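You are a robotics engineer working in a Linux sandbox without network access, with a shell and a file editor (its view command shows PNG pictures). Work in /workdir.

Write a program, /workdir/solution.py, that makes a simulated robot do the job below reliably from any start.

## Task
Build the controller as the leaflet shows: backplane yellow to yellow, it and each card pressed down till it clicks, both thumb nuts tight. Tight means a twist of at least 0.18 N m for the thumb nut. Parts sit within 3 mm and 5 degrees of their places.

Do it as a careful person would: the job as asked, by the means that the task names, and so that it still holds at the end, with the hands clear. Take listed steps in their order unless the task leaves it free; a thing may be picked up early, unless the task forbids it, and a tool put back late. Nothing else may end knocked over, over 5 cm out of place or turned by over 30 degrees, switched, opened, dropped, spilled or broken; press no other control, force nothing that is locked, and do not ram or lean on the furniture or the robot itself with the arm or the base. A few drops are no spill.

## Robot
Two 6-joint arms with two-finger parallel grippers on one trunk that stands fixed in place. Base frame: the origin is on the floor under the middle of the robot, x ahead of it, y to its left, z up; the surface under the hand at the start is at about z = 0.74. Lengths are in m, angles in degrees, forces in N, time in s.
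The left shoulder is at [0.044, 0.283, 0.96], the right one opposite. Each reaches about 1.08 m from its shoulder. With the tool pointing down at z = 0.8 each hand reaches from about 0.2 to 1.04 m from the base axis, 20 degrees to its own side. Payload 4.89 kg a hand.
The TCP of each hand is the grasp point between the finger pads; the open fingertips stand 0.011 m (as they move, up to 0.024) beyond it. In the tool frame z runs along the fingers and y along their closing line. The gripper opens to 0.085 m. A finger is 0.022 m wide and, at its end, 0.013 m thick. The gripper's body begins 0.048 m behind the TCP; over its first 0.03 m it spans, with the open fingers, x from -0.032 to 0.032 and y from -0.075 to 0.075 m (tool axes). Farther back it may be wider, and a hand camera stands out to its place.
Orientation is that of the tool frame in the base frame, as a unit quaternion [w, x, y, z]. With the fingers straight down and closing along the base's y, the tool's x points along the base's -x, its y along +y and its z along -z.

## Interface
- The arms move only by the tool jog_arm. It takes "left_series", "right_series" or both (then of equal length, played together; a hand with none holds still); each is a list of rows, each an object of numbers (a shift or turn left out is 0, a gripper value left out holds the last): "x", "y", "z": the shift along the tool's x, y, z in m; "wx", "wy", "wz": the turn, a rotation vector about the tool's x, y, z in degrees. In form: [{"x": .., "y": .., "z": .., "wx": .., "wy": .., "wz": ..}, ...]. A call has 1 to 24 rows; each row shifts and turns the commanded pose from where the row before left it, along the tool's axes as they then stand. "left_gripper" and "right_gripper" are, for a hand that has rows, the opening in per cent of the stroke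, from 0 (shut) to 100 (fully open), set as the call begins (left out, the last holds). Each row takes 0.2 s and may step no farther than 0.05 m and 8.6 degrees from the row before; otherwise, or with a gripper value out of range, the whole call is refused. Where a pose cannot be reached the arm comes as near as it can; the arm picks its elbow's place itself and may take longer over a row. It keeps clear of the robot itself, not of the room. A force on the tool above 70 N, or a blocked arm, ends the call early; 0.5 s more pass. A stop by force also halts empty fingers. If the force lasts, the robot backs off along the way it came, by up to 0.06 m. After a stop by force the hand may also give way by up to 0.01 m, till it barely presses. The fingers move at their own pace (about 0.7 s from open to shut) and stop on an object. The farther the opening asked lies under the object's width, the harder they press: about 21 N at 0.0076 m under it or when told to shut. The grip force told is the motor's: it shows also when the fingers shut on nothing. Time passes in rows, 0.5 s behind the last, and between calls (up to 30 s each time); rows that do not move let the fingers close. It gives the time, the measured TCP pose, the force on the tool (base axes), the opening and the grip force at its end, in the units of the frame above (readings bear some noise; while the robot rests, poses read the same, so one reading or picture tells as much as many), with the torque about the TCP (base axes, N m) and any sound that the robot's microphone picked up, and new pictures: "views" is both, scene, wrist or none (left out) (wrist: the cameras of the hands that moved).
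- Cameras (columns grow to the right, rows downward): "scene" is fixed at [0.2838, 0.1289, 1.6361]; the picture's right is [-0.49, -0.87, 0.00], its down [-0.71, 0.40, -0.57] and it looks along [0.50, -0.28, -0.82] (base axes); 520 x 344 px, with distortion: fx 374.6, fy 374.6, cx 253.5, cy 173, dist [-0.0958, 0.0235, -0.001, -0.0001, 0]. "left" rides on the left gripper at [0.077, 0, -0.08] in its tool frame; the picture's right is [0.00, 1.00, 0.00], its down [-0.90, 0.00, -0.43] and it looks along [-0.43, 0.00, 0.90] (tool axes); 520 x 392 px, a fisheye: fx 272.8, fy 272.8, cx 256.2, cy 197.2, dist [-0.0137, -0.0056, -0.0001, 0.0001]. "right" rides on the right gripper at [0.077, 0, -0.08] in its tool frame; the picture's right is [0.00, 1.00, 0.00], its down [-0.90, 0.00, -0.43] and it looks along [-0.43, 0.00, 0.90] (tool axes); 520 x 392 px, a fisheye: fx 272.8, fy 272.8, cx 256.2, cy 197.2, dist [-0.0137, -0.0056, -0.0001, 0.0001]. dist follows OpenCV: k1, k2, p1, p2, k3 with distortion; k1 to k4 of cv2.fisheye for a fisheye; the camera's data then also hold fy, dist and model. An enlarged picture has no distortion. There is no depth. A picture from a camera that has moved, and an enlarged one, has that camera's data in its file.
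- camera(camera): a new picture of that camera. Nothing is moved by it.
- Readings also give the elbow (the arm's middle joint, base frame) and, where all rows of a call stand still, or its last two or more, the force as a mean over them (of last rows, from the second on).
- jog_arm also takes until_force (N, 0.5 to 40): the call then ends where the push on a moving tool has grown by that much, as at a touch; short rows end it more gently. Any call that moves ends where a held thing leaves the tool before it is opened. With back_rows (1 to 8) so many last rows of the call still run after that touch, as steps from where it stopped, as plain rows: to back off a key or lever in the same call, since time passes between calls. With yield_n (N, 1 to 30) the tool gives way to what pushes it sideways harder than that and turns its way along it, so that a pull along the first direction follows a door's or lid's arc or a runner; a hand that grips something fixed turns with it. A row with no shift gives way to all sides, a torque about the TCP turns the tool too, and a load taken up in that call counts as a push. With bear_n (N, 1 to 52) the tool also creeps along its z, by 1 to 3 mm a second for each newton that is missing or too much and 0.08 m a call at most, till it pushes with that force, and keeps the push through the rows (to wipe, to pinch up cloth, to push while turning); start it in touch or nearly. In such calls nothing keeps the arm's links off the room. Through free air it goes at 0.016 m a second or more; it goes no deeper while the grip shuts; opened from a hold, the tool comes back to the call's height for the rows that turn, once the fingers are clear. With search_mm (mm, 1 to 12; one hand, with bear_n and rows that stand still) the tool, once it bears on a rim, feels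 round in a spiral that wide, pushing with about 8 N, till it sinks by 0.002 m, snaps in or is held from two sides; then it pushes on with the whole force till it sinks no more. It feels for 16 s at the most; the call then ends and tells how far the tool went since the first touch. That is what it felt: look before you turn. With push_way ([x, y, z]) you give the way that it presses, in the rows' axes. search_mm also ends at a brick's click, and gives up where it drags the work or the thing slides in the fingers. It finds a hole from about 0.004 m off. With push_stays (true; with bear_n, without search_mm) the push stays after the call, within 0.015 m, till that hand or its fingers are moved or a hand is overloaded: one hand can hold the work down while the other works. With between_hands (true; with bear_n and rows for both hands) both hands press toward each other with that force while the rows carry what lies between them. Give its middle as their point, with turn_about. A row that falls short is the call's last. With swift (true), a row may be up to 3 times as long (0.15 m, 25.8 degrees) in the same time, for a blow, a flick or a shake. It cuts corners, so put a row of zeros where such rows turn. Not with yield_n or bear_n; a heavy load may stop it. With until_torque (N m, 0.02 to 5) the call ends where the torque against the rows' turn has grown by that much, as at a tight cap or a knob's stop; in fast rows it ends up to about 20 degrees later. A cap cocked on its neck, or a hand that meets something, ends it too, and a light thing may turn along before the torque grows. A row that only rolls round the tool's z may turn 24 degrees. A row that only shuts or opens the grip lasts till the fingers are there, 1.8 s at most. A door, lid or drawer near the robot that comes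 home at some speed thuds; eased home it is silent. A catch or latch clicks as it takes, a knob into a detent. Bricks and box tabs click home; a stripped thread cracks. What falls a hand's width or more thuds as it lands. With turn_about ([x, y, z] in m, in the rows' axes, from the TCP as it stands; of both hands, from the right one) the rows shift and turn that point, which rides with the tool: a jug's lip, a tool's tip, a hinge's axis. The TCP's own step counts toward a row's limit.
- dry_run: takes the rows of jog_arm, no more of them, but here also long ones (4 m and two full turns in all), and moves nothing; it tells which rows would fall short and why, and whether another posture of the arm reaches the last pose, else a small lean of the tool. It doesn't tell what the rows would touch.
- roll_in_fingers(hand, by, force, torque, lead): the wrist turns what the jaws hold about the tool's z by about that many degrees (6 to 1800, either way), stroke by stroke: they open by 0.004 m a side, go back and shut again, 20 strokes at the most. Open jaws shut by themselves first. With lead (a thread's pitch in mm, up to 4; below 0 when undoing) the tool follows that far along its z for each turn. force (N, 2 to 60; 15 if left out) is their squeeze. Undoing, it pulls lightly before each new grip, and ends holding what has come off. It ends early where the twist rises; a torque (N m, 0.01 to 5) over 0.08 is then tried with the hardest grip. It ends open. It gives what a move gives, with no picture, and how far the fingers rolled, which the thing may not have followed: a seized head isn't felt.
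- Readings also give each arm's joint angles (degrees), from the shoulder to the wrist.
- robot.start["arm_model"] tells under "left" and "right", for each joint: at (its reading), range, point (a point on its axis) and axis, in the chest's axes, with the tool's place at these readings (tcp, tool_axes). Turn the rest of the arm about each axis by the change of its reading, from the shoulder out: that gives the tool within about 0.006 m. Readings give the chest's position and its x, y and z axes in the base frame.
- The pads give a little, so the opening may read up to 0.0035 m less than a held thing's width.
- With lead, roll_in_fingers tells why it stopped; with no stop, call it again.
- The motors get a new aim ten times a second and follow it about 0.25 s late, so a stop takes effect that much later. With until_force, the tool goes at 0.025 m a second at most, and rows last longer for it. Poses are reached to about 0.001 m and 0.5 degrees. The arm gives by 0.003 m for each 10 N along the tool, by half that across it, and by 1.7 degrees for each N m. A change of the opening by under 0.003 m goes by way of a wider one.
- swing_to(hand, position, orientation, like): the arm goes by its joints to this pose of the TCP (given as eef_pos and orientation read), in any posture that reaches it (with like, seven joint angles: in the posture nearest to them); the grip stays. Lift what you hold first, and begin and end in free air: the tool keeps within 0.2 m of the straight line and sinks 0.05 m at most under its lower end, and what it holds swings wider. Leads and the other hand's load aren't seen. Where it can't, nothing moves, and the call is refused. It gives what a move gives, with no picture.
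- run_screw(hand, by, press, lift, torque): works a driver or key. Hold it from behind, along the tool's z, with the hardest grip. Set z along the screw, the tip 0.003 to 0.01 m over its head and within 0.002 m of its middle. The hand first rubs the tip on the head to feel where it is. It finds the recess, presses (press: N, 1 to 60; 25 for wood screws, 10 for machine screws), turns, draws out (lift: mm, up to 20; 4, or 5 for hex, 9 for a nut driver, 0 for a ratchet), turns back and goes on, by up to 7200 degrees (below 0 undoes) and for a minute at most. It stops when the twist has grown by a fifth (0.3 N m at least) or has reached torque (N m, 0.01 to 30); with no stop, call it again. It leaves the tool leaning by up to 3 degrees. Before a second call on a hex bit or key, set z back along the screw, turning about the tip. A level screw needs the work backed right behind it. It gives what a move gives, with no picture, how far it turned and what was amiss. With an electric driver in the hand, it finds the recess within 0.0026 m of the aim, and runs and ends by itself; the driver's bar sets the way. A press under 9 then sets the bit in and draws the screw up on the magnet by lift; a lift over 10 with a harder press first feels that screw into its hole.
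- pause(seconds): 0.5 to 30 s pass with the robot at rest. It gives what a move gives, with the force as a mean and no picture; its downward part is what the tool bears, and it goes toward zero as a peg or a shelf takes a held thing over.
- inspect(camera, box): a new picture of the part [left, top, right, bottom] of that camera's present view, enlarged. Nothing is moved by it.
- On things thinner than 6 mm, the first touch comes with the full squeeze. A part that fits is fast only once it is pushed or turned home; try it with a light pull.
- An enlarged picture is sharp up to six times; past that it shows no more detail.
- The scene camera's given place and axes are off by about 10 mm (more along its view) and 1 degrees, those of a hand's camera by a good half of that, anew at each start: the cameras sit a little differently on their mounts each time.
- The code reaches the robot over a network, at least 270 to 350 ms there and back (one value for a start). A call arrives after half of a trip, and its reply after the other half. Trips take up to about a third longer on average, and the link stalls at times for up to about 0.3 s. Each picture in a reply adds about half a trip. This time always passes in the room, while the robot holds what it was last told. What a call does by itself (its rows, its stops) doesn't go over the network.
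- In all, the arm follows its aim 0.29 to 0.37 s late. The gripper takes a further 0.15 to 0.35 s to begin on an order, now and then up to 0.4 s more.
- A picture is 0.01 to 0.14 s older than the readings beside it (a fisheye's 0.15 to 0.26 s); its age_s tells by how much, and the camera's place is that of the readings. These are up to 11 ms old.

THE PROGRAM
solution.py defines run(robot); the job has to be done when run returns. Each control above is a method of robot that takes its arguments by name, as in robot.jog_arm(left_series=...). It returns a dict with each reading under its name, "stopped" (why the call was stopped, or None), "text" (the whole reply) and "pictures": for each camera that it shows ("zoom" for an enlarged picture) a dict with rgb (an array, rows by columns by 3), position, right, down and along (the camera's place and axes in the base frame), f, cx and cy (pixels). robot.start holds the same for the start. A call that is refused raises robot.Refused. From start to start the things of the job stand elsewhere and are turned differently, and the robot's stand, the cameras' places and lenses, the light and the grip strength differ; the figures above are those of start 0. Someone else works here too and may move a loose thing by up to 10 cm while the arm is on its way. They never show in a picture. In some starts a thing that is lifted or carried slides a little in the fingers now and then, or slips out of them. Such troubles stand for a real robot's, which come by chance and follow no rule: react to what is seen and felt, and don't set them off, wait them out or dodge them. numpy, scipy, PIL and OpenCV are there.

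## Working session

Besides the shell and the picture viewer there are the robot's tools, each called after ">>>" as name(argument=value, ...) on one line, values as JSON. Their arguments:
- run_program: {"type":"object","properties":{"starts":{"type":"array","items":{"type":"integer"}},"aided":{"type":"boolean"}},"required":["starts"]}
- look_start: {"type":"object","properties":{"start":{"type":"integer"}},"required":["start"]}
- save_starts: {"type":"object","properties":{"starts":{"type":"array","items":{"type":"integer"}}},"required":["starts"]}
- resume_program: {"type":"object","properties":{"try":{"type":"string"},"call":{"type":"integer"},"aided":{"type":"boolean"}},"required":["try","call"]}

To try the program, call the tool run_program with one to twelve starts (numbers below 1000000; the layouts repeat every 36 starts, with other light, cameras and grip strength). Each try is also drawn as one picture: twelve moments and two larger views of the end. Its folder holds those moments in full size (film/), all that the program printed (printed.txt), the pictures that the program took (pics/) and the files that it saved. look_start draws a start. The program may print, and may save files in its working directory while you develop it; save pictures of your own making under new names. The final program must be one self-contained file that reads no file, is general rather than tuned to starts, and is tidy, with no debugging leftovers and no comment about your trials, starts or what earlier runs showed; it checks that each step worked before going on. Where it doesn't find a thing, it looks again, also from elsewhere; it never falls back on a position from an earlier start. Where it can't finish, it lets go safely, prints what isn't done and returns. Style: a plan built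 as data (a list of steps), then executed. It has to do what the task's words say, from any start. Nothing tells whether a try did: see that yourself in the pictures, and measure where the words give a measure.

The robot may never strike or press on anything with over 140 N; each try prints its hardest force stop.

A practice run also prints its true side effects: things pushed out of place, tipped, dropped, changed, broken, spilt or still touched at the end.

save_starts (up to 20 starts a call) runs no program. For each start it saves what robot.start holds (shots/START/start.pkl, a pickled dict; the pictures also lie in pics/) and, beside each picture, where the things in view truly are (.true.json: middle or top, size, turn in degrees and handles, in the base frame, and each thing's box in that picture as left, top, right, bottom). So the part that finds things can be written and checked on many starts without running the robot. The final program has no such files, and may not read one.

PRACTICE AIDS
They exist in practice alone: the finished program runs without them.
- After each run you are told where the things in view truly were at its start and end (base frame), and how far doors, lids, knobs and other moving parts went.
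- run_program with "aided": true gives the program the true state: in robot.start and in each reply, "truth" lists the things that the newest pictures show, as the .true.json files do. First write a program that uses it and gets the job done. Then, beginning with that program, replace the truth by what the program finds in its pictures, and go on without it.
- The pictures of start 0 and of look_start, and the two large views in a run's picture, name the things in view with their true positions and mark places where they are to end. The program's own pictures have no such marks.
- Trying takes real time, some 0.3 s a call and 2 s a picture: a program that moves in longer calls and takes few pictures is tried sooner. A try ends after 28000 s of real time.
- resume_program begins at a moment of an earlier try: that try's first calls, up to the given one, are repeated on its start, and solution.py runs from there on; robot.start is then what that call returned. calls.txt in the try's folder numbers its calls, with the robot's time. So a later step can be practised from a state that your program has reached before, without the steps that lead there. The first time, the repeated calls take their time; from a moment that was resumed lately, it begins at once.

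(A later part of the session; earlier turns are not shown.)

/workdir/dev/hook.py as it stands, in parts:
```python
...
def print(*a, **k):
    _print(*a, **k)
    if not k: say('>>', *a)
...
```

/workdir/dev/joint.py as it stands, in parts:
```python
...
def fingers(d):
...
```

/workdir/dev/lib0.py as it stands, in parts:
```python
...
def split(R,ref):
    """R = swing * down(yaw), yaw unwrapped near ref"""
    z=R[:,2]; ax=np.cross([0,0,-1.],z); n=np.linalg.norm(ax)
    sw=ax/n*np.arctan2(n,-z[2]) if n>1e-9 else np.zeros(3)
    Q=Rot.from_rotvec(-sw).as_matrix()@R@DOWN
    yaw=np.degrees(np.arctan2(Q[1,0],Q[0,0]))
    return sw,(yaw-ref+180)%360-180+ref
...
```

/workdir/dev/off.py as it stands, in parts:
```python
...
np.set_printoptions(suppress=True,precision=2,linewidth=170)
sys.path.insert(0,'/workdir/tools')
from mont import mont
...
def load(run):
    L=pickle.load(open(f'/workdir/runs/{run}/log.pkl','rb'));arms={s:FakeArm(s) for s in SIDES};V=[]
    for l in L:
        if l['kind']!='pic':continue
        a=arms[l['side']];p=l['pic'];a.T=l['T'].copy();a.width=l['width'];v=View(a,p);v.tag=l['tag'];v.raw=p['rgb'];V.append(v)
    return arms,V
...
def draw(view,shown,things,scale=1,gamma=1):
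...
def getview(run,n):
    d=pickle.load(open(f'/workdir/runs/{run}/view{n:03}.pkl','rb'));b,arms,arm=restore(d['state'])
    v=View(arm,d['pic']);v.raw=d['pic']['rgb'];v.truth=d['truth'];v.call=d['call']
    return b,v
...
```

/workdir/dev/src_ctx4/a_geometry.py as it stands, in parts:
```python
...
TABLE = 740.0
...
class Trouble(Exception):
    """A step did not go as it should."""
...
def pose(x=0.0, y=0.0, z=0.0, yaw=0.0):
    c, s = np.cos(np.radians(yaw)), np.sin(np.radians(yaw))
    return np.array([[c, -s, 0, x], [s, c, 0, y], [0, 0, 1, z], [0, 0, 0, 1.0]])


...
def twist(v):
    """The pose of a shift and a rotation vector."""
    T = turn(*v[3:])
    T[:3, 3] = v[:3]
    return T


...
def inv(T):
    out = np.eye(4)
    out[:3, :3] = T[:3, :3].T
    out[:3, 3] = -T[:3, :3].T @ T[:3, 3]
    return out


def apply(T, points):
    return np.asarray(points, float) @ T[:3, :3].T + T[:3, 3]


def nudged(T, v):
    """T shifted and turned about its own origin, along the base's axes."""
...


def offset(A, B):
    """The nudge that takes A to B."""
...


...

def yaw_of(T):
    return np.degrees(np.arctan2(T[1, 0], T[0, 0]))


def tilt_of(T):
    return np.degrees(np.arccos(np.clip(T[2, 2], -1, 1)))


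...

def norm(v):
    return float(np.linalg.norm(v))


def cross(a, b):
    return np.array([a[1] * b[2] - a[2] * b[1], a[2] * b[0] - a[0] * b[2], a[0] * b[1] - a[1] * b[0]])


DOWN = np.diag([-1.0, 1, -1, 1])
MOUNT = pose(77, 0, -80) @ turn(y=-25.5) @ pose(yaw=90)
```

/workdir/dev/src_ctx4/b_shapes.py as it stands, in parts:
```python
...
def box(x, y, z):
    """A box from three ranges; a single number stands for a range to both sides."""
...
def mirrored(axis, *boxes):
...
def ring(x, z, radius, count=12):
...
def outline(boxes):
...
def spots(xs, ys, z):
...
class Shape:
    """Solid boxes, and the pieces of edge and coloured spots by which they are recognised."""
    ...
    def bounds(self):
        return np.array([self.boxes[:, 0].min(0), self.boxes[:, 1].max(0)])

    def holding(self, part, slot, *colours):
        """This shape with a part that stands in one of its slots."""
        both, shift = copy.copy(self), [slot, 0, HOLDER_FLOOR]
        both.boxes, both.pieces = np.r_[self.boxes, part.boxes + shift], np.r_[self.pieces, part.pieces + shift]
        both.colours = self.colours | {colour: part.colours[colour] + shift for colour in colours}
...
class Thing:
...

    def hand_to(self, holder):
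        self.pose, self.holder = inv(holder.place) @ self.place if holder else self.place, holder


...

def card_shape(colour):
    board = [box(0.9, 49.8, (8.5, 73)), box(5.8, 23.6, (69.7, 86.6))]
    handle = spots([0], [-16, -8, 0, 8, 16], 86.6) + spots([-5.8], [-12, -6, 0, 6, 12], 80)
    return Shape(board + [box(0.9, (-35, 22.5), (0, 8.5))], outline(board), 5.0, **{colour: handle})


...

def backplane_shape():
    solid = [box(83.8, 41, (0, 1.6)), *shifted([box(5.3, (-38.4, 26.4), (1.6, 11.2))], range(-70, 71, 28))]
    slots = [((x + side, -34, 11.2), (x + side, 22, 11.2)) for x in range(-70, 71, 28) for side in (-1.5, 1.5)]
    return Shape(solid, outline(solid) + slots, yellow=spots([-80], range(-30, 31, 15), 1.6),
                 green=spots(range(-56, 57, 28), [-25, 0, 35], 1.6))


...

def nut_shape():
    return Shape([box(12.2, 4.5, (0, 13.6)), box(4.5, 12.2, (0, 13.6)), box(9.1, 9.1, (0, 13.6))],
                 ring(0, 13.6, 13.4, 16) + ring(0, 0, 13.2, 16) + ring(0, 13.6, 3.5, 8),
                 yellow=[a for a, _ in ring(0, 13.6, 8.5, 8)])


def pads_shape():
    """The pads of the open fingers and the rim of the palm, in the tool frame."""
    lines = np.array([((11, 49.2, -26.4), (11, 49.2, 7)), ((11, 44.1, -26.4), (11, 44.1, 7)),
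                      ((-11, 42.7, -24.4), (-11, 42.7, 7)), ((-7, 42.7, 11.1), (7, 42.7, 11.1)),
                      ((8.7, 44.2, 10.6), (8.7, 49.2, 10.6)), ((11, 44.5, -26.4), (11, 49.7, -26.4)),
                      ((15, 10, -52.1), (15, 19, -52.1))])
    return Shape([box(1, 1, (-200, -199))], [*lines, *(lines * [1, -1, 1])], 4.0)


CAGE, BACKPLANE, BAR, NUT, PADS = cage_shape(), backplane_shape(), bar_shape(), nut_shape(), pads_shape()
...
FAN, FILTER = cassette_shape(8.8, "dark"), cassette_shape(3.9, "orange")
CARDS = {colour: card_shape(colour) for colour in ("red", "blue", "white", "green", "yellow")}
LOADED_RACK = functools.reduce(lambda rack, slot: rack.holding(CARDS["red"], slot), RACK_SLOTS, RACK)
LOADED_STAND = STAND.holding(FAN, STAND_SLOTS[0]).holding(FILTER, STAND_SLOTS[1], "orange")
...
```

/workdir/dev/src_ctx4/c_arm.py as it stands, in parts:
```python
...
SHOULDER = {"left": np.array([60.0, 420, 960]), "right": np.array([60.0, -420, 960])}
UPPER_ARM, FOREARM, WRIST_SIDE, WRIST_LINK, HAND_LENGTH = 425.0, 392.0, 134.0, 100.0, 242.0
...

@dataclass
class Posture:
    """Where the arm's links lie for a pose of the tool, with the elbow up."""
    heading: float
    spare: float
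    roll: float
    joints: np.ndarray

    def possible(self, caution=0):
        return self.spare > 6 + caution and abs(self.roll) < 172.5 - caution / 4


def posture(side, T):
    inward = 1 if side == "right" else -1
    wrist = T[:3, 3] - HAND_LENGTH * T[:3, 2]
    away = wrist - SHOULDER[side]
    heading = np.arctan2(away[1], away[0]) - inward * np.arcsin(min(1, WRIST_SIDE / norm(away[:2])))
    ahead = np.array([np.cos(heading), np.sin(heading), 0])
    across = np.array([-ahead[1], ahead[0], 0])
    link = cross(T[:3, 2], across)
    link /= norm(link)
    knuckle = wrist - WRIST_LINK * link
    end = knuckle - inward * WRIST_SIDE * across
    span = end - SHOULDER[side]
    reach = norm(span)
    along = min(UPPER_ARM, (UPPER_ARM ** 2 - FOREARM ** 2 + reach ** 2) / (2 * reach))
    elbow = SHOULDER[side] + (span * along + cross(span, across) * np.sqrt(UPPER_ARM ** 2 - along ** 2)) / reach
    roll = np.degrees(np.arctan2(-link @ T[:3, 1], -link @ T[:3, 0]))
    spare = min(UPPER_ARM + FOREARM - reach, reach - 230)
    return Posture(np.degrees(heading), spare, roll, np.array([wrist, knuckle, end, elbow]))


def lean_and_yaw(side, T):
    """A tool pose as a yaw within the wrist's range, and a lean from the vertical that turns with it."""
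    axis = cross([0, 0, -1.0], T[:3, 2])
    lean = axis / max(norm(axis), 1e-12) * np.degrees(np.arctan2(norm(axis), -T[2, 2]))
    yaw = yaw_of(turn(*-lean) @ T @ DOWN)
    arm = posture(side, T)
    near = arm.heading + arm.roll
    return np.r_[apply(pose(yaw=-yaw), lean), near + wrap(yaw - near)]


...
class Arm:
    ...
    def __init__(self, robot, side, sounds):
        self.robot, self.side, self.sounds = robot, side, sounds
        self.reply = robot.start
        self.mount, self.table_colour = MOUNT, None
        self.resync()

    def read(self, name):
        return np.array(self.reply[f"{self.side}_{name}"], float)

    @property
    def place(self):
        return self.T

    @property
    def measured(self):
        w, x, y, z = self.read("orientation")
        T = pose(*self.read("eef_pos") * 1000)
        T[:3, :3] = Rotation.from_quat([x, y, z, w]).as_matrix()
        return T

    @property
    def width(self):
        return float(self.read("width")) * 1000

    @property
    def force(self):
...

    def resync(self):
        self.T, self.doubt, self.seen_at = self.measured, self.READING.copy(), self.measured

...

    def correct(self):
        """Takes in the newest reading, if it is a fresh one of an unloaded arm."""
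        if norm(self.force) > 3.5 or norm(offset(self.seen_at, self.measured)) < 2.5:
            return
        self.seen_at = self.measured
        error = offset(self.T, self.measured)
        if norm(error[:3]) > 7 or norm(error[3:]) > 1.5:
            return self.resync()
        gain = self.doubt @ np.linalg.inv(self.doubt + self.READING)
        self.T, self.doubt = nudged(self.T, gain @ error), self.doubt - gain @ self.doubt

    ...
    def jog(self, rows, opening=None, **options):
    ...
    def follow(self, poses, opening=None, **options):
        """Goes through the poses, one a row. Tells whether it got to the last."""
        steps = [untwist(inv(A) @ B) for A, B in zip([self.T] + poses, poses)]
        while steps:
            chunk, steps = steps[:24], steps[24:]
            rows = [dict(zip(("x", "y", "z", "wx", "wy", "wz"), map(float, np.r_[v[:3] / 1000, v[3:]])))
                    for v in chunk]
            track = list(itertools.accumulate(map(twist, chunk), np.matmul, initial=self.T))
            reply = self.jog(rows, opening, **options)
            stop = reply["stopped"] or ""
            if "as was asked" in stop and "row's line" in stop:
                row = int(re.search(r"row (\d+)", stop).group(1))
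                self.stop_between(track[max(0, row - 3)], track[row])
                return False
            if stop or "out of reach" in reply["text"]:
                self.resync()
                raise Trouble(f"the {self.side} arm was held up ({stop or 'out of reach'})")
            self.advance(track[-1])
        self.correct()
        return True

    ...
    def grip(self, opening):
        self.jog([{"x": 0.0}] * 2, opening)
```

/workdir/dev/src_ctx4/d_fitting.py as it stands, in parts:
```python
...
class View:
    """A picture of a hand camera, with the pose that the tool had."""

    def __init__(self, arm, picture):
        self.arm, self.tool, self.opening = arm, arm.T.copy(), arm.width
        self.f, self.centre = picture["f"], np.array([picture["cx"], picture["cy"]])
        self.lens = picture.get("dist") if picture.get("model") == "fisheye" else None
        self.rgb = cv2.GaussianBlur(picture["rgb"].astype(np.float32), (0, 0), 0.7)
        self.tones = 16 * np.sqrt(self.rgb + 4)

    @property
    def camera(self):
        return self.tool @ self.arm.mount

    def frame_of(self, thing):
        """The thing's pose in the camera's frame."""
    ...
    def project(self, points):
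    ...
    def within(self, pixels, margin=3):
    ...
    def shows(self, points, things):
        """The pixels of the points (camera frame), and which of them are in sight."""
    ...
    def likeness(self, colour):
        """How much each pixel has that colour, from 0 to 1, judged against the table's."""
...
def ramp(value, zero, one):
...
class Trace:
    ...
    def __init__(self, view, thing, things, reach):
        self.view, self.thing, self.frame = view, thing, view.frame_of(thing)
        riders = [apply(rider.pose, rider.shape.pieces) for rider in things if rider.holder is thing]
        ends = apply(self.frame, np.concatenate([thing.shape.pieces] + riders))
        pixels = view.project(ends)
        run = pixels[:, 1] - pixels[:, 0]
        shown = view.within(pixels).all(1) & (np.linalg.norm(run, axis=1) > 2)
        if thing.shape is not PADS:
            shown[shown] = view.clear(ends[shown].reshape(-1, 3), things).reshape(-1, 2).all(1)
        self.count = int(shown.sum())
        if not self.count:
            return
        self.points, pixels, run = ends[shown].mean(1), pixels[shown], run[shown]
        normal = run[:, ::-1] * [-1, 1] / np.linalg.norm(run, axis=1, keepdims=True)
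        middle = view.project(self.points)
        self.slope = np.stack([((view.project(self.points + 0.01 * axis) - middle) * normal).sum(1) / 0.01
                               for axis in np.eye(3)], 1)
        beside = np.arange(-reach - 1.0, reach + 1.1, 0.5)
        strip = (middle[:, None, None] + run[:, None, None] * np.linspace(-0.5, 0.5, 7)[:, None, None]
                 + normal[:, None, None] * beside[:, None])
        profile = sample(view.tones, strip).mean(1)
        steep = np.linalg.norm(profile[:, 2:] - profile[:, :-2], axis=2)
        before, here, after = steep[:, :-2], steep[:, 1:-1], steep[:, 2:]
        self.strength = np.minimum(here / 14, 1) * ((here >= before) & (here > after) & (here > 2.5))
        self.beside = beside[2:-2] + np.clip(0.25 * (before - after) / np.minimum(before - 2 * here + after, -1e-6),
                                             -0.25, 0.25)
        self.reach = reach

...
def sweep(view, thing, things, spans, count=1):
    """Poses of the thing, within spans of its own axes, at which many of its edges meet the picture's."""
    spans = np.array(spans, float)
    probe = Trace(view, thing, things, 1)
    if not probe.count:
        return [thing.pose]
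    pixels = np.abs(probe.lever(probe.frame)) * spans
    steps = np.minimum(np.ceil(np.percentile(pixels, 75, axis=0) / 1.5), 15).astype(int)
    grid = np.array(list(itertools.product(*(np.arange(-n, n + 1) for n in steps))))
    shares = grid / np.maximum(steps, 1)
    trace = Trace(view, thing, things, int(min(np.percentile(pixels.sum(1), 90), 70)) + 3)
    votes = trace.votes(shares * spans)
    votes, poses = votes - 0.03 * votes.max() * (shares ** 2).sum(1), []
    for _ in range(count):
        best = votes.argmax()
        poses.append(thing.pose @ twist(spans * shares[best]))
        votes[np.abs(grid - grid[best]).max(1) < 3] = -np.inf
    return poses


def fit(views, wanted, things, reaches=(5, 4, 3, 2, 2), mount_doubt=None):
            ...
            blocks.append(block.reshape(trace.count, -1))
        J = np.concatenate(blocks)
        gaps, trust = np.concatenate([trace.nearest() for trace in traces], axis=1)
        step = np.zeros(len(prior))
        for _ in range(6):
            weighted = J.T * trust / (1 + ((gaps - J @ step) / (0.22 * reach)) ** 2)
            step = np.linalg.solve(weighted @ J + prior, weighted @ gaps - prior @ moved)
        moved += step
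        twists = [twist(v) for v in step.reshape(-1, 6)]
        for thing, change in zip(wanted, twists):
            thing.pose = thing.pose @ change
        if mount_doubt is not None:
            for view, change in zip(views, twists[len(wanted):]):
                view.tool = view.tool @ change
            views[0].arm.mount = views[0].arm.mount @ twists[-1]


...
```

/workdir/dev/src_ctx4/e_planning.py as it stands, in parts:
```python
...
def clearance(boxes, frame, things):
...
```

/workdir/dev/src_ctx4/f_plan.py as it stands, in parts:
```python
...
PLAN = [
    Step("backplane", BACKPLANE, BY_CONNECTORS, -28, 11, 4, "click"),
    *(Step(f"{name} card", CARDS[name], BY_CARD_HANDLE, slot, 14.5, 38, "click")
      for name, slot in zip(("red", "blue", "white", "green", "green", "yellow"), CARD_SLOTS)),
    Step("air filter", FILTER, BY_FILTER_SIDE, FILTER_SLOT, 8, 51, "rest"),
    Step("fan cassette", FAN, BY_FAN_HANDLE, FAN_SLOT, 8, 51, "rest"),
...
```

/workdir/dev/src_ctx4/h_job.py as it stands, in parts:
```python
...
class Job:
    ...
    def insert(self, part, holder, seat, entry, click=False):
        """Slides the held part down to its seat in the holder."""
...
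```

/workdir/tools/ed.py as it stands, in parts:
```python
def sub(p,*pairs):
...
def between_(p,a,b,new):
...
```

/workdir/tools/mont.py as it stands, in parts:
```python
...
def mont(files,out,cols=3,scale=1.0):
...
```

View /workdir/v/a.png

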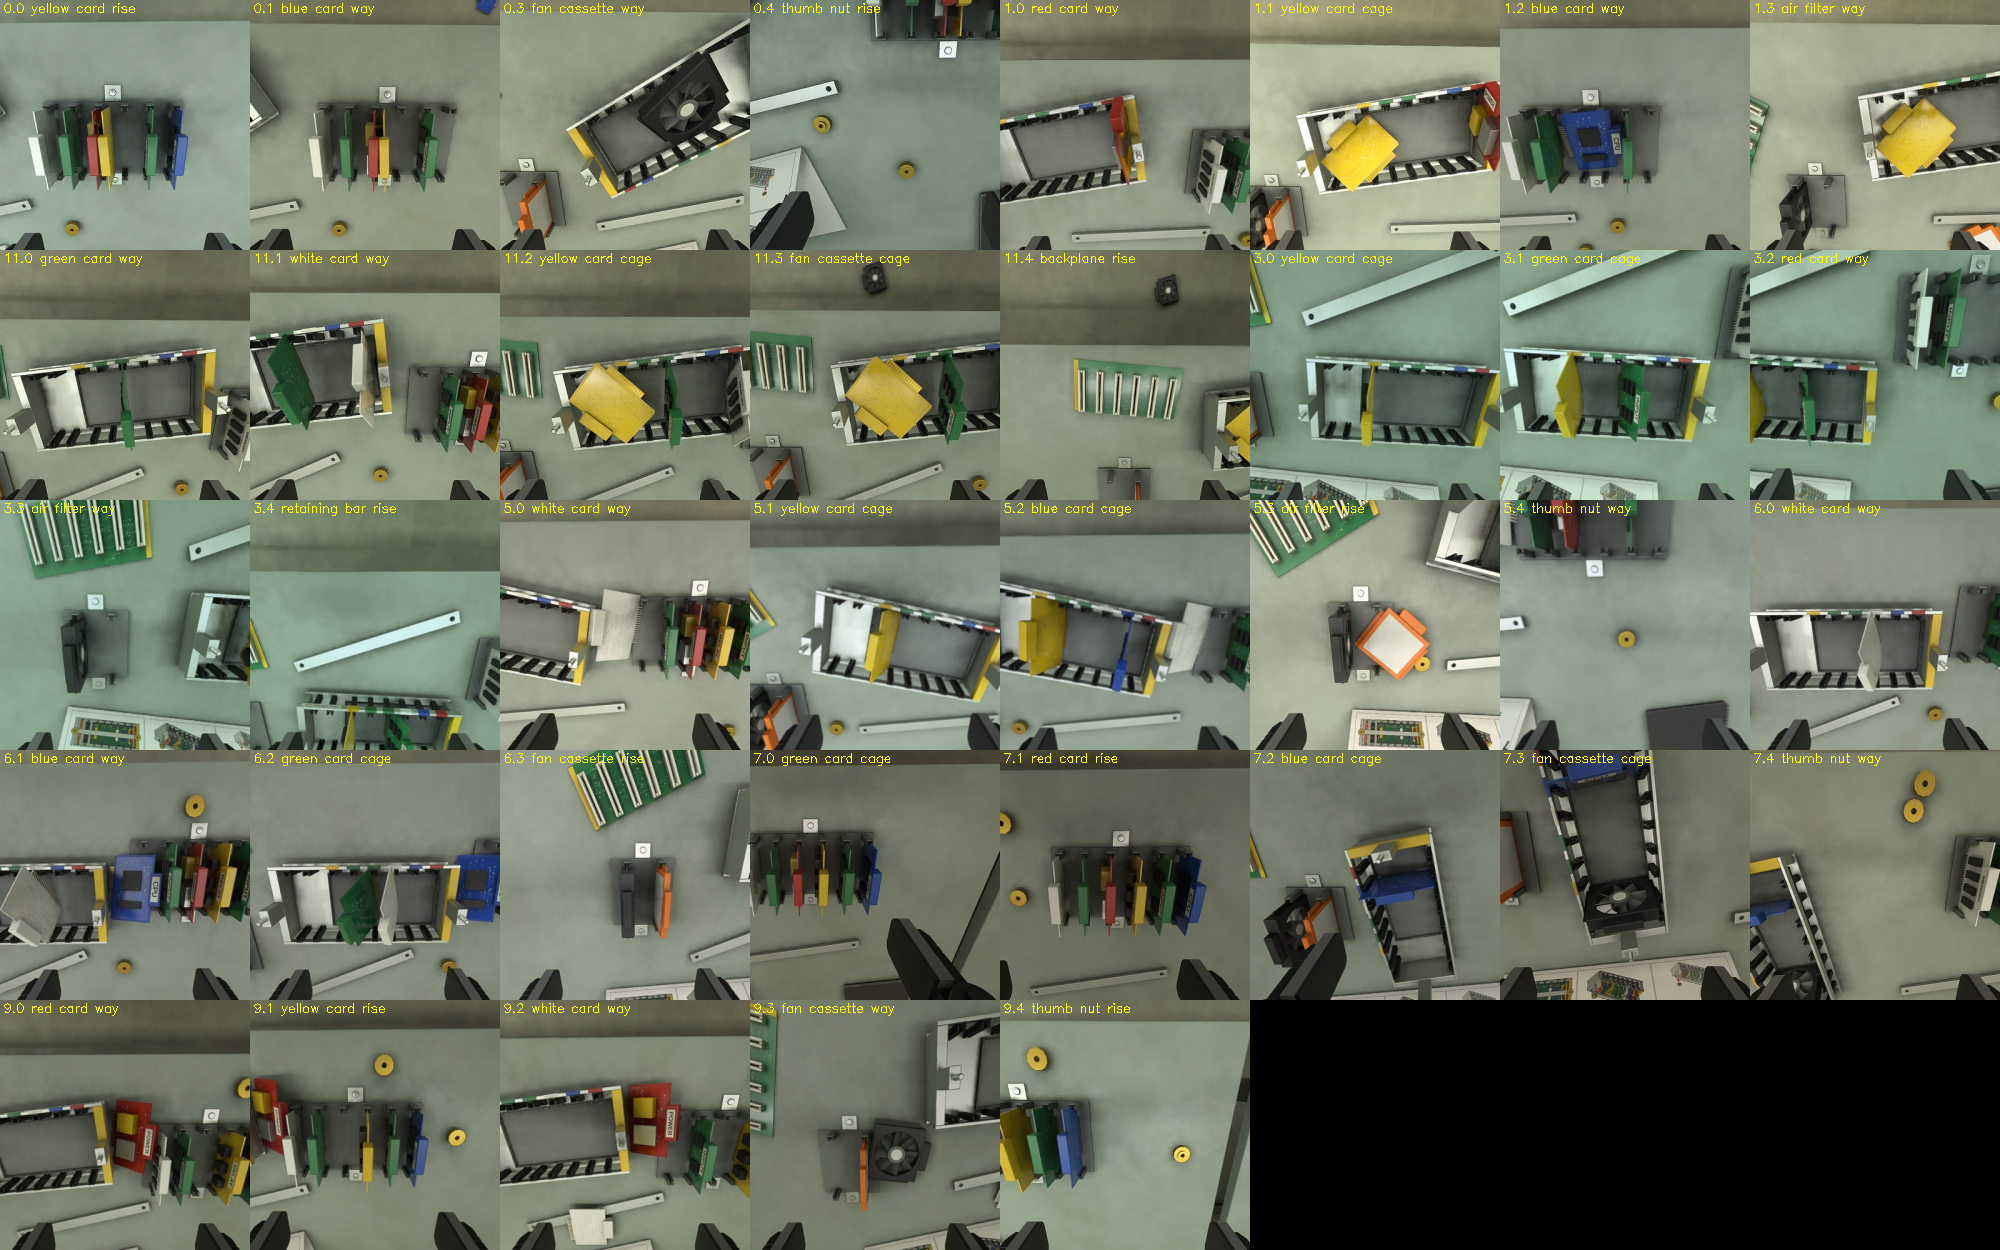

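```bash
cd /workdir
cat > /tmp/c.py <<'E'
exec(open('/workdir/dev/off.py').read())
ims=[]
for s,n,j in ((9,0,0),(6,1,0),(11,2,0),(9,2,3),(5,3,0),(9,3,0),(0,3,0),(0,4,0),(9,4,2),(3,1,2),(9,1,4),(5,0,0)):
    run=f'027_start{s}';d=pickle.load(open(f'/workdir/runs/{run}/drop{n}.pkl','rb'))
    b,v=getview(run,d['views'][j]);key=PLAN[d['k']].name.split()[0]
    ts=[t for t in v.truth if key in t['name']];t=min(ts,key=lambda t:norm(np.array(t['centre'])[:2]*1000-d['at'][:2,3]))
    print(s,n,t)
    u=v.project(apply(inv(v.camera),np.array(t['centre'])*1000));r=40 if key=='thumb' else 90
    im=cv2.getRectSubPix(v.raw[:,:,::-1].copy(),(2*r,2*r),tuple(map(float,u)));ims.append(cv2.resize(im,(400,400),interpolation=cv2.INTER_CUBIC))
mont(ims,'v/a.png',4)
E
python3 /tmp/c.py
```

```text
9 0 {'name': 'red plug-in card', 'centre': [0.8, -0.126, 0.772], 'size': [0.018, 0.1, 0.087], 'yaw': -93.0, 'tilt': 47, 'foot_top_z': [0.736, 0.808]}
6 1 {'name': 'blue plug-in card', 'centre': [0.753, -0.098, 0.767], 'size': [0.012, 0.1, 0.087], 'yaw': -132.0, 'tilt': 70, 'foot_top_z': [0.732, 0.801]}
11 2 {'name': 'yellow plug-in card', 'centre': [0.703, -0.278, 0.799], 'size': [0.017, 0.1, 0.087], 'yaw': 117.0, 'tilt': 92, 'foot_top_z': [0.787, 0.81]}
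9 2 {'name': 'white plug-in card', 'centre': [1.0, -0.224, 0.751], 'size': [0.012, 0.1, 0.087], 'yaw': -177.0, 'tilt': 91, 'foot_top_z': [0.735, 0.766]}
5 3 {'name': 'air filter', 'centre': [0.864, -0.325, 0.752], 'size': [0.008, 0.1, 0.094], 'yaw': -129.0, 'tilt': 90, 'foot_top_z': [0.745, 0.759]}
9 3 {'name': 'fan cassette', 'centre': [0.941, -0.449, 0.752], 'size': [0.018, 0.1, 0.094], 'yaw': 90.0, 'tilt': 94, 'foot_top_z': [0.739, 0.765]}
0 3 {'name': 'fan cassette', 'centre': [0.701, -0.137, 0.784], 'size': [0.018, 0.1, 0.094], 'yaw': -151.0, 'tilt': 120, 'foot_top_z': [0.744, 0.823]}
0 4 {'name': 'thumb nut', 'centre': [0.994, 0.095, 0.747], 'size': [0.027, 0.027, 0.014], 'yaw': -70.0, 'tilt': 0, 'foot_top_z': [0.74, 0.754]}
9 4 {'name': 'thumb nut', 'centre': [0.864, 0.245, 0.747], 'size': [0.027, 0.027, 0.014], 'yaw': -161.0, 'tilt': 180, 'foot_top_z': [0.74, 0.754]}
3 1 {'name': 'green plug-in card', 'centre': [0.898, -0.181, 0.791], 'size': [0.012, 0.1, 0.087], 'yaw': -93.0, 'tilt': 22, 'foot_top_z': [0.749, 0.834]}
9 1 {'name': 'yellow plug-in card', 'centre': [0.842, 0.015, 0.798], 'size': [0.017, 0.1, 0.087], 'yaw': -90.0, 'tilt': 6, 'foot_top_z': [0.749, 0.846]}
5 0 {'name': 'white plug-in card', 'centre': [0.726, 0.024, 0.773], 'size': [0.012, 0.1, 0.087], 'yaw': -101.0, 'tilt': 51, 'foot_top_z': [0.741, 0.804]}
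```

View /workdir/v/a.png

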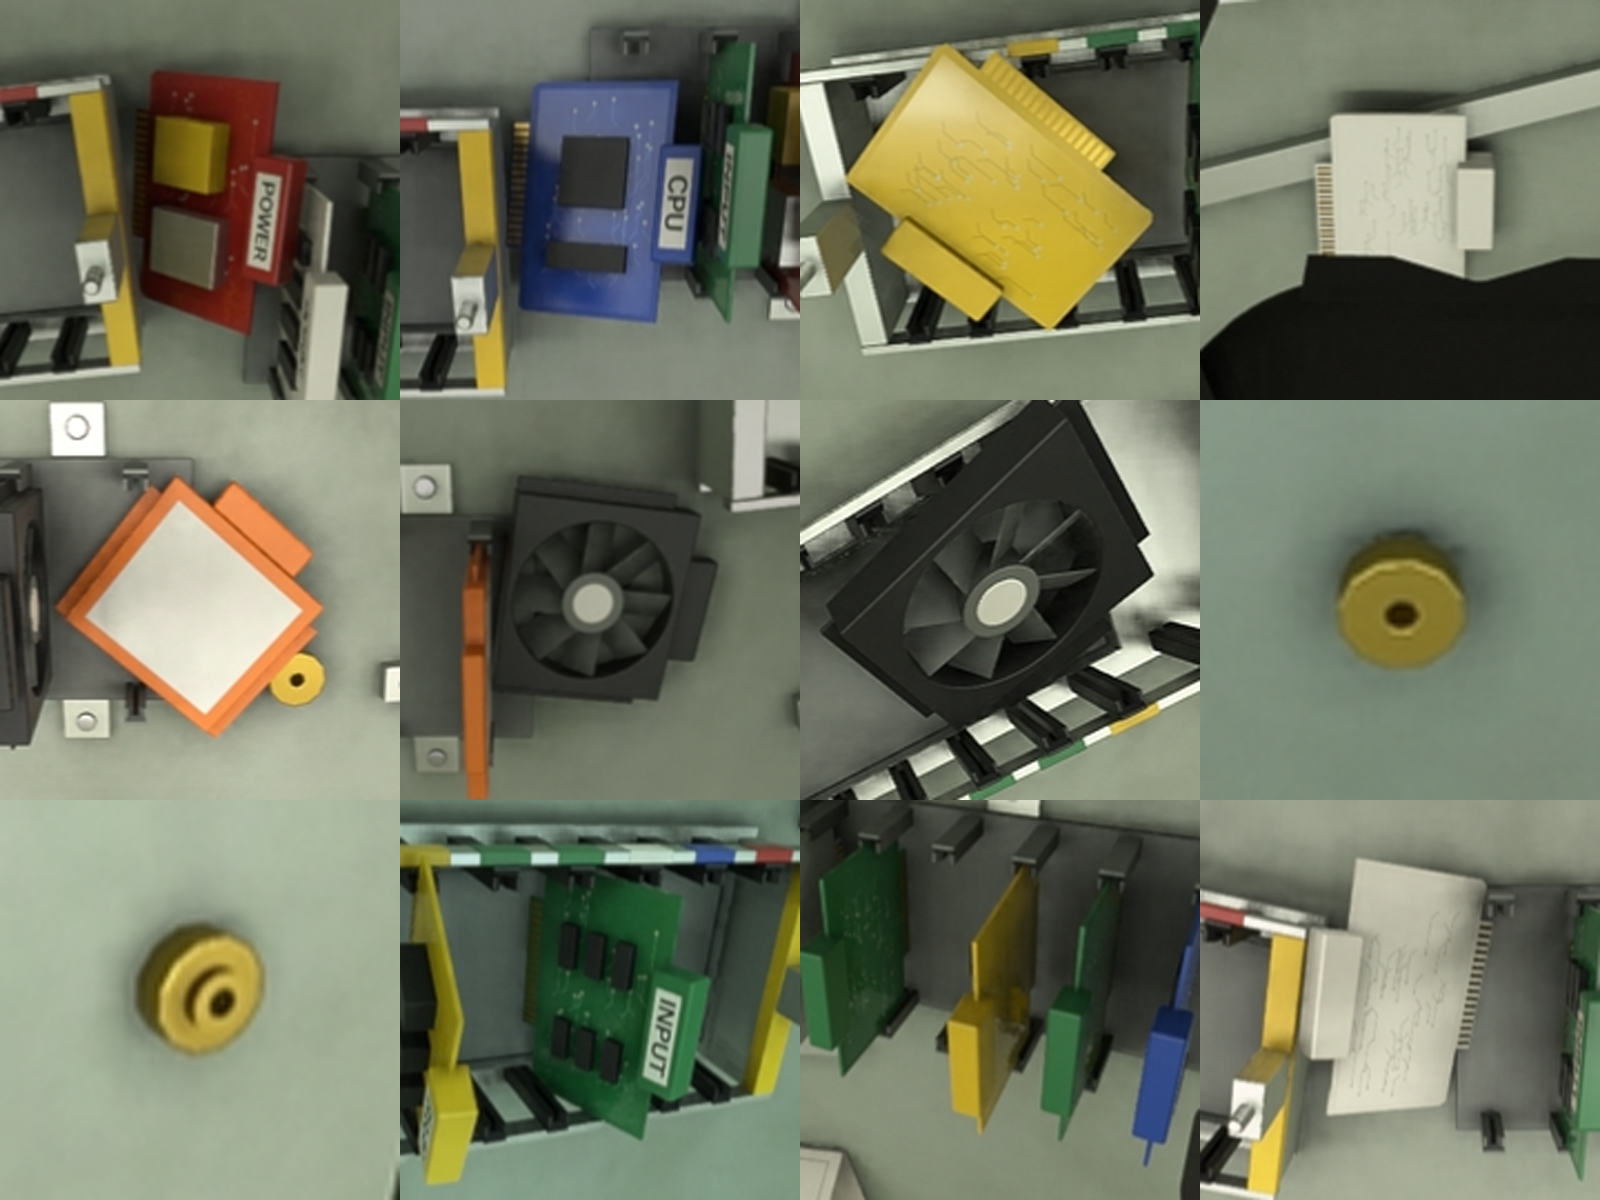

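```bash
cd /workdir && cat > /tmp/e.py <<'E'
import sys;sys.path.insert(0,'/workdir/tools')
from ed import *
# ---- geometry
between_('src/a_geometry.py','def norm(v):','DOWN =','''def norm(v):
    return float(np.linalg.norm(v))


def lengths(vectors):
    return np.linalg.norm(vectors, axis=-1)


''')
sub('src/a_geometry.py',('''def yaw_of(T):''','''def backed(T, way):
    """A tool pose drawn back along the fingers."""
    return T @ pose(z=-way)


def on_table(T):
    return pose(*T[:2, 3], TABLE, yaw_of(T))


def yaw_of(T):'''),('np.clip(T[2, 2], -1, 1)','np.clip(T[..., 2, 2], -1, 1)'),
('MOUNT = pose(77','PAD_MIDDLE = pose(z=15)\nMOUNT = pose(77'))
# ---- shapes
sub('src/b_shapes.py',('''        return np.array([self.boxes[:, 0].min(0), self.boxes[:, 1].max(0)])
''','''        return np.array([self.boxes[:, 0].min(0), self.boxes[:, 1].max(0)])

    @property
    def middle(self):
        return self.bounds.mean(0)
'''),
('''    def hand_to(self, holder):''','''    @property
    def pivot(self):
        """The frame, given in its own, along and about which it may be out of place."""
        return inv(self.pose) @ PAD_MIDDLE if isinstance(self.holder, Arm) else pose(*self.shape.middle)

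    def twisted(self, v):
        return self.pose @ self.pivot @ twist(v) @ inv(self.pivot)

    def hand_to(self, holder):'''))
between_('src/b_shapes.py','def card_shape','def backplane_shape','''def card_shape(colour, parts_depth):
    board, handle = box(0.9, 49.8, (8.5, 73)), box(5.8, 23.6, (69.7, 86.6))
    tab, parts = box(0.9, (-35, 22.5), (0, 8.5)), box((0.9, parts_depth), 33, (17, 56))
    coloured = (spots([0], [-16, -8, 0, 8, 16], 86.6) + spots([-5.8], [-12, -6, 0, 6, 12], 80)
                + spots([-0.9, 0.9], [-42, 42], 30) + spots([-0.9, 0.9], [-42, 42], 64))
    return Shape([handle, board, tab, parts], outline([handle, board]), 5.0, **{colour: coloured})


def cassette_shape(thickness, colour):
    handle, body = box(min(thickness, 5.9), 23.5, (79.2, 93.4)), box(thickness, 43.8, (0, 79.2))
    coloured = (spots([0], [-16, 0, 16], 93.4) + spots([0], [-35, 35], 79.2)
                + spots([-thickness, thickness], [-40, 40], 10) + spots([-thickness, thickness], [-40, 40], 55))
    return Shape([handle, body, *mirrored("y", box(0.8, (43.8, 50), (2, 69.5)))], spacing=5.0, **{colour: coloured})


''')
between_('src/b_shapes.py','def nut_shape','def pads_shape','''def nut_shape():
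    wheel = [box(x, y, (5, 13.6)) for x, y in ((12.2, 4.5), (4.5, 12.2), (9.1, 9.1))]
    rings = [ring(0, z, *size) for z, *size in ((13.6, 13.4, 16), (5, 13.4, 16), (13.6, 3.5, 8), (0, 6.5), (0, 3.5, 8))]
    return Shape(wheel + [box(4.4, 4.4, (0, 5))], sum(rings, []),
                 yellow=[point for z in (13.6, 5) for point, _ in ring(0, z, 9.5, 6)])


''')
sub('src/b_shapes.py',('CARDS = {colour: card_shape(colour) for colour in ("red", "blue", "white", "green", "yellow")}',
 'CARDS = {colour: card_shape(colour, depth) for colour, depth in dict(red=12, blue=4, white=4, green=4, yellow=11).items()}'),
 ('rack.holding(CARDS["red"], slot)','rack.holding(CARDS["blue"], slot)'))
# ---- arm
between_('src/c_arm.py','@dataclass\nclass Posture','def lean_and_yaw','''@dataclass
class Posture:
    """Where the arm's links lie, with the elbow up, for a pose of the tool or for each of many."""
    heading: np.ndarray
    spare: np.ndarray
    roll: np.ndarray
    joints: tuple


def posture(side, T):
    inward = 1 if side == "right" else -1
    wrist = T[..., :3, 3] - HAND_LENGTH * T[..., :3, 2]
    away = wrist - SHOULDER[side]
    heading = np.arctan2(away[..., 1], away[..., 0]) - inward * np.arcsin(
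        np.minimum(1, WRIST_SIDE / lengths(away[..., :2])))
    across = np.stack([-np.sin(heading), np.cos(heading), 0 * heading], -1)
    link = np.cross(T[..., :3, 2], across)
    link /= np.maximum(lengths(link), 1e-9)[..., None]
    knuckle = wrist - WRIST_LINK * link
    end = knuckle - inward * WRIST_SIDE * across
    span = end - SHOULDER[side]
    reach = lengths(span)[..., None]
    along = np.minimum(UPPER_ARM, (UPPER_ARM ** 2 - FOREARM ** 2 + reach ** 2) / (2 * reach))
    elbow = SHOULDER[side] + (span * along + np.cross(span, across) * np.sqrt(UPPER_ARM ** 2 - along ** 2)) / reach
    roll = np.arctan2(-(link * T[..., :3, 1]).sum(-1), -(link * T[..., :3, 0]).sum(-1))
    spare = np.minimum(UPPER_ARM + FOREARM - reach, reach - 230)[..., 0]
    return Posture(np.degrees(heading), spare, np.degrees(roll), (wrist, knuckle, end, elbow))


''')
sub('src/c_arm.py',('axis = cross([0, 0, -1.0]','axis = np.cross([0, 0, -1.0]'),
('self.mount, self.table_colour = MOUNT, None','self.mount, self.table_colour, self.pinch = MOUNT, None, 0.0'),
('''    def correct(self):
        """Takes in the newest reading, if it is a fresh one of an unloaded arm."""
        if norm(self.force) > 3.5 or norm(offset(self.seen_at, self.measured)) < 2.5:
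            return
        self.seen_at = self.measured
        error = offset(self.T, self.measured)
        if norm(error[:3]) > 7 or norm(error[3:]) > 1.5:
            return self.resync()
        gain = self.doubt @ np.linalg.inv(self.doubt + self.READING)
''','''    def correct(self, pace):
        """Takes in the newest reading, if it is a fresh one of an unloaded arm. After a quick move it counts less."""
        if norm(self.force) > 3.5 or norm(offset(self.seen_at, self.measured)) < 8:
            return
        self.seen_at = self.measured
        error = offset(self.T, self.measured)
        if norm(error[:3]) > 5 + pace / 4 or norm(error[3:]) > 1.5:
            return self.resync()
        gain = self.doubt @ np.linalg.inv(self.doubt + self.READING + np.diag([(pace / 12) ** 2] * 3 + [0] * 3))
'''),
('''        while steps:
            chunk,''','''        pace = max(norm(v[:3]) + 4 * norm(v[3:]) for v in steps)
        while steps:
            chunk,'''),
('''            stop = reply["stopped"] or ""
''','''            stop = reply["stopped"] or ""
            if self.dropped:
                self.resync()
                raise Trouble("the part slipped out of the fingers")
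'''),
('        self.correct()\n','        self.correct(pace)\n'),
('''    def resync(self):''','''    @property
    def dropped(self):
        return self.width < self.pinch / 2

    def resync(self):'''),
('''        self.jog([{"x": 0.0}] * 2, opening)''','''        self.pinch = 0.0
        self.jog([{"x": 0.0}] * 2, opening)'''))
# ---- fitting
sub('src/d_fitting.py',('''    """A picture of a hand camera, with the pose that the tool had."""

    def __init__(self, arm, picture):
        self.arm, self.tool, self.opening = arm, arm.T.copy(), arm.width
''','''    """A picture of a hand camera, with the pose that the tool had: as commanded, unless it was read well off that."""

    def __init__(self, arm, picture):
        read = pose(*np.multiply(picture["position"], 1000))
        read[:3, :3] = np.transpose([picture["right"], picture["down"], picture["along"]])
        error = offset(arm.T, read @ inv(MOUNT))
        share = norm(error[:3]) ** 2 / (norm(error[:3]) ** 2 + 1.6 ** 2)
        self.arm, self.opening = arm, arm.width
        self.tool = nudged(arm.T, error * np.repeat([share, 0.8], 3))
'''),
('''        self.view, self.thing, self.frame = view, thing, view.frame_of(thing)
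''','''        self.view, self.thing, self.frame = view, thing, view.frame_of(thing) @ thing.pivot
'''),
('ends = apply(self.frame, np.concatenate','ends = apply(view.frame_of(thing), np.concatenate'),
('''        beside = np.arange(-reach - 1.0''','''        if thing.holder is view.arm and thing.shape is not PADS:
            # An edge that is seen nearly from the pads' plane tells nothing of a slide along them.
            own = self.slope @ self.frame[:3, :3]
            self.slope = (own * (np.abs(own) > 0.14 * lengths(own)[:, None])) @ self.frame[:3, :3].T
        beside = np.arange(-reach - 1.0'''),
('poses.append(thing.pose @ twist(spans * shares[best]))','poses.append(thing.twisted(spans * shares[best]))'),
('''        twists = [twist(v) for v in step.reshape(-1, 6)]
        for thing, change in zip(wanted, twists):
            thing.pose = thing.pose @ change
        if mount_doubt is not None:
            for view, change in zip(views, twists[len(wanted):]):
                view.tool = view.tool @ change
            views[0].arm.mount = views[0].arm.mount @ twists[-1]
''','''        changes = step.reshape(-1, 6)
        for thing, change in zip(wanted, changes):
            thing.pose = thing.twisted(change)
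        if mount_doubt is not None:
            for view, change in zip(views, changes[len(wanted):]):
                view.tool = view.tool @ twist(change)
            views[0].arm.mount = views[0].arm.mount @ twist(changes[-1])
'''),
('within spans of its own axes','within spans about its pivot'))
open('/workdir/src/d_fitting2.py','w').write('''

# ---------------------------------------------------------------- searching the space around a spot

BINS = 12
LINES = np.array([pose(yaw=137.508 * k)[:3, :3] @ (np.sqrt(1 - z * z), 0, z) for k, z in enumerate(np.linspace(0, 1, 110))])


def edge_maps(view, size):
    """For each direction in the picture, how much nearer each pixel is to such an edge than those around it."""
    square = ((cv2.Sobel(view.tones, -1, 1, 0) + 1j * cv2.Sobel(view.tones, -1, 0, 1)) ** 2).mean(2)
    plain, disc = ramp(np.abs(square) ** 0.5, 10, 35), cv2.getStructuringElement(cv2.MORPH_ELLIPSE, (round(size) | 1,) * 2)
    maps = []
    for angle in np.arange(BINS) * 2 * np.pi / BINS:
        along = (plain * ramp(-np.cos(np.angle(square) - angle), 0.55, 0.9)).astype(np.float32)
        near = cv2.GaussianBlur(cv2.dilate(along, disc), (0, 0), size / 4)
        maps.append(near - 0.7 * cv2.GaussianBlur(near, (0, 0), 2.5 * size))
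    return np.array(maps)


class Space:
    """A grid of points over the table, with what the views show at each that the known things don't account for."""

    def __init__(self, views, things, spot, spacing):
        steps = np.arange(-40, 40) * spacing
        z, x, y = np.meshgrid(TABLE + np.arange(0, 80 + 30 * spacing, spacing), spot[0] + steps, spot[1] + steps, indexing="ij")
        self.views, self.spacing, self.strides = views, spacing, np.array([80, 1, 80 * 80])
        self.points = np.stack([x, y, z], -1).reshape(-1, 3)
        self.depth = np.full(len(self.points), np.inf)
        for thing in things:
            local = apply(inv(thing.place), self.points)
            near = np.flatnonzero(((local > thing.shape.bounds[0] - 4) & (local < thing.shape.bounds[1] + 4)).all(1))
            for low, high in thing.shape.boxes:
                self.depth[near] = np.minimum(self.depth[near], np.maximum(low - local[near], local[near] - high).max(1))
        self.pixels, self.slopes, seen = [], [], []
        for view in views:
            local = apply(inv(view.camera), self.points)
            pixels = view.project(local)
            coarse = local.reshape(z.shape + (3,))[::2, ::2, ::2]
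            shown = view.shows(coarse.reshape(-1, 3), things)[1].reshape(coarse.shape[:3])
            seen.append(shown.repeat(2, 0).repeat(2, 1).repeat(2, 2)[:len(z)].ravel() & view.within(pixels))
            columns, rows = np.rint(np.where(seen[-1][:, None], pixels, 0)).astype(np.int32).T
            self.pixels.append(rows * view.rgb.shape[1] + columns)
            self.slopes.append(np.array([(view.project(local + axis) - pixels) @ (1, 1j)
                                         for axis in view.camera[:3, :3]], np.complex64))
        self.weights = (seen / np.maximum(np.sum(seen, 0), 2.5)).astype(np.float32)

    def volume(self, values):
        """The views' values averaged, as bytes. What lies in a known thing counts against, what lies on it counts nothing."""
        mean = (self.weights * values).sum(0)
        mean = np.where(self.depth < -1.5, -1, np.where(self.depth < 2, np.minimum(mean, 0), mean))
        return np.rint(100 + 100 * mean).astype(np.uint16)

    def edges(self):
        """A volume for the edges along each of the LINES."""
        maps = [edge_maps(view, self.spacing * np.median(np.abs(slopes).max(0))).reshape(BINS, -1)
                for view, slopes in zip(self.views, self.slopes)]
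        return [self.volume([edge[np.rint(np.angle(line @ slopes) * (BINS / np.pi)).astype(int) % BINS, pixels]
                             for edge, slopes, pixels in zip(maps, self.slopes, self.pixels)])
                for line in LINES.astype(np.float32)]

    def colour(self, colour):
        return self.volume([1.3 * cv2.blur(view.likeness(colour), (5, 5)).ravel()[pixels] - 0.3
                            for view, pixels in zip(self.views, self.pixels)])


def attitudes(shape, spacing):
    """Rotations that move the shape's corners by about two spacings each. Half turns about its z are left out."""
    half = np.ptp(shape.bounds, axis=0) / 2
    step, roll_step = np.degrees(2 * spacing / half.max()), min(45, np.degrees(2 * spacing / np.sort(half)[1]))
    angles = [(yaw, pitch, roll) for pitch in np.linspace(-90, 90, round(180 / step) | 1)
              for yaw in np.arange(0, 180, step / max(np.cos(np.radians(pitch)), 0.05))
              for roll in np.linspace(0, 360, 4 * round(90 / roll_step), endpoint=False)]
    return Rotation.from_euler("ZYX", angles, degrees=True).as_matrix() @ pose(yaw=90 * (half[1] > half[0]))[:3, :3]


def search_space(views, shape, things, spot, count=30):
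    """Likely poses of a shape that lies anyhow near the spot, the best first."""
    space = Space(views, things, spot, 2.0 if shape is NUT else 4.0)
    pieces = shape.pieces[np.linspace(0, len(shape.pieces) - 1, 50).astype(int)]
    runs, (colour, coloured) = pieces[:, 1] - pieces[:, 0], next(iter(shape.colours.items()))
    points = np.r_[pieces.mean(1), coloured[::max(1, len(coloured) // 9)]] - shape.middle
    edges, tint, found = space.edges(), space.colour(colour), []
    for R in attitudes(shape, space.spacing):
        shifts = np.rint(points @ R.T / space.spacing).astype(int) @ space.strides
        first, last = -shifts.min(), len(tint) - shifts.max()
        if first >= last:
            continue
        total = np.zeros(last - first, np.uint16)
        volumes = [edges[k] for k in np.abs(runs @ R.T @ LINES.T).argmax(1)]
        for shift, volume in itertools.zip_longest(shifts, volumes, fillvalue=tint):
            total += volume[first + shift:last + shift]
        best = total.argmax()
        T = np.eye(4)
        T[:3] = np.c_[R, space.points[first + best] - R @ shape.middle]
        found.append((total[best] / len(points) / 100 - 1, T))
    poses = []
    for score, T in sorted(found, key=lambda entry: -entry[0])[:2000]:
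        if all(lengths(apply(T, points + shape.middle) - apply(other, points + shape.middle)).max() > 4 * space.spacing
               for _, other in poses):
            poses.append((score, T))
    return poses[:count]
''')
E
python3 /tmp/e.py
cat > dev/drops.py <<'E'
exec(open('/workdir/dev/off.py').read())
def scene(run,n):
    d=pickle.load(open(f'/workdir/runs/{run}/drop{n}.pkl','rb'));V=[]
    for k in d['views']:
        b,v=getview(run,k)
        if V: v.arm=V[0].arm
        V.append(v)
    part=b.parts[d['k']];key=part.name.split()[0]
    ts=[t for v in V for t in v.truth if key in t['name'] and t['centre'][2]>.7]
    if key=='green': ts=[t for t in ts if all(norm(apply(p.place,p.shape.middle)-np.array(t['centre'])*1000)>8 for p in b.things if p.name==part.name)]
    t=min(ts,key=lambda t:norm(np.array(t['centre'])[:2]*1000-d['at'][:2,3])) if ts else None
    return b,V,part,d['at'],t
def terr(part,T,t):
    if not t: return 'no truth'
    c=apply(T,part.shape.middle)-np.array(t['centre'])*1000
    return f"d {norm(c):.1f} tilt {tilt_of(T):.0f}/{t['tilt']}"
if __name__=='__main__':
    for a in sys.argv[1:]:
        s,n=a.split('.');b,V,part,at,t=scene(f'027_start{s}',n);t0=time.time()
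        P=search_space(V,part.shape,b.things,at[:3,3]);print(a,part.name,f'{time.time()-t0:.0f}s')
        for sc,T in P[:4]: print('  ',round(sc,3),terr(part,T,t))
E
python3 dev/drops.py 1.2 0.3 5.0
```

```text
1.2 blue card 65s
   0.431 d 13.3 tilt 70/90
   0.415 d 10.9 tilt 90/90
   0.414 d 18.3 tilt 108/90
   0.414 d 13.0 tilt 90/90
0.3 fan cassette 85s
   0.456 d 4.5 tilt 120/120
   0.428 d 8.8 tilt 129/120
   0.428 d 8.7 tilt 60/120
   0.423 d 80.1 tilt 70/120
5.0 white card 74s
   0.477 d 6.0 tilt 50/51
   0.428 d 9.2 tilt 51/51
   0.388 d 9.4 tilt 40/51
   0.375 d 6.7 tilt 41/51
```

```bash
cd /workdir && cat > /tmp/c.py <<'E'
__name__='x'
exec(open('/workdir/dev/drops.py').read())
import cProfile,pstats
b,V,part,at,t=scene('027_start1',2)
print(t,len(attitudes(part.shape,4)))
pr=cProfile.Profile();pr.enable();P=search_space(V,part.shape,b.things,at[:3,3]);pr.disable()
pstats.Stats(pr).sort_stats('tottime').print_stats(10)
part.pose=P[0][1]
ims=[draw(v,[part],b.things+[part]) for v in V]
m=edge_maps(V[0],6);ims.append(np.clip(np.dstack([m[0],m[4],m[8]])*200+50,0,255).astype('uint8'))
mont(ims,'v/a.png',3)
E
python3 /tmp/c.py | cut -c1-150; nproc
```

```text
{'name': 'blue plug-in card', 'centre': [0.784, 0.152, 0.765], 'size': [0.012, 0.1, 0.087], 'yaw': 4.0, 'tilt': 90, 'foot_top_z': [0.74, 0.789]} 9360
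         38855317 function calls (38855287 primitive calls) in 90.635 seconds

   Ordered by: internal time
   List reduced from 166 to 10 due to restriction <10>

   ncalls  tottime  percall  cumtime  percall filename:lineno(function)
  5614813   16.392    0.000   16.392    0.000 {method 'reduce' of 'numpy.ufunc' objects}
        1   10.802   10.802   90.635   90.635 /workdir/src/d_fitting2.py:77(search_space)
  1391962   10.483    0.000   10.951    0.000 /workdir/src/a_geometry.py:60(apply)
   697940    6.888    0.000   60.293    0.000 /workdir/src/d_fitting2.py:99(<genexpr>)
       65    6.876    0.106    9.566    0.147 /workdir/src/b_shapes.py:42(hidden)
  1401266    3.263    0.000   14.503    0.000 /workdir/src/b_shapes.py:63(bounds)
        1    3.103    3.103    6.976    6.976 /workdir/src/d_fitting2.py:54(edges)


2
```

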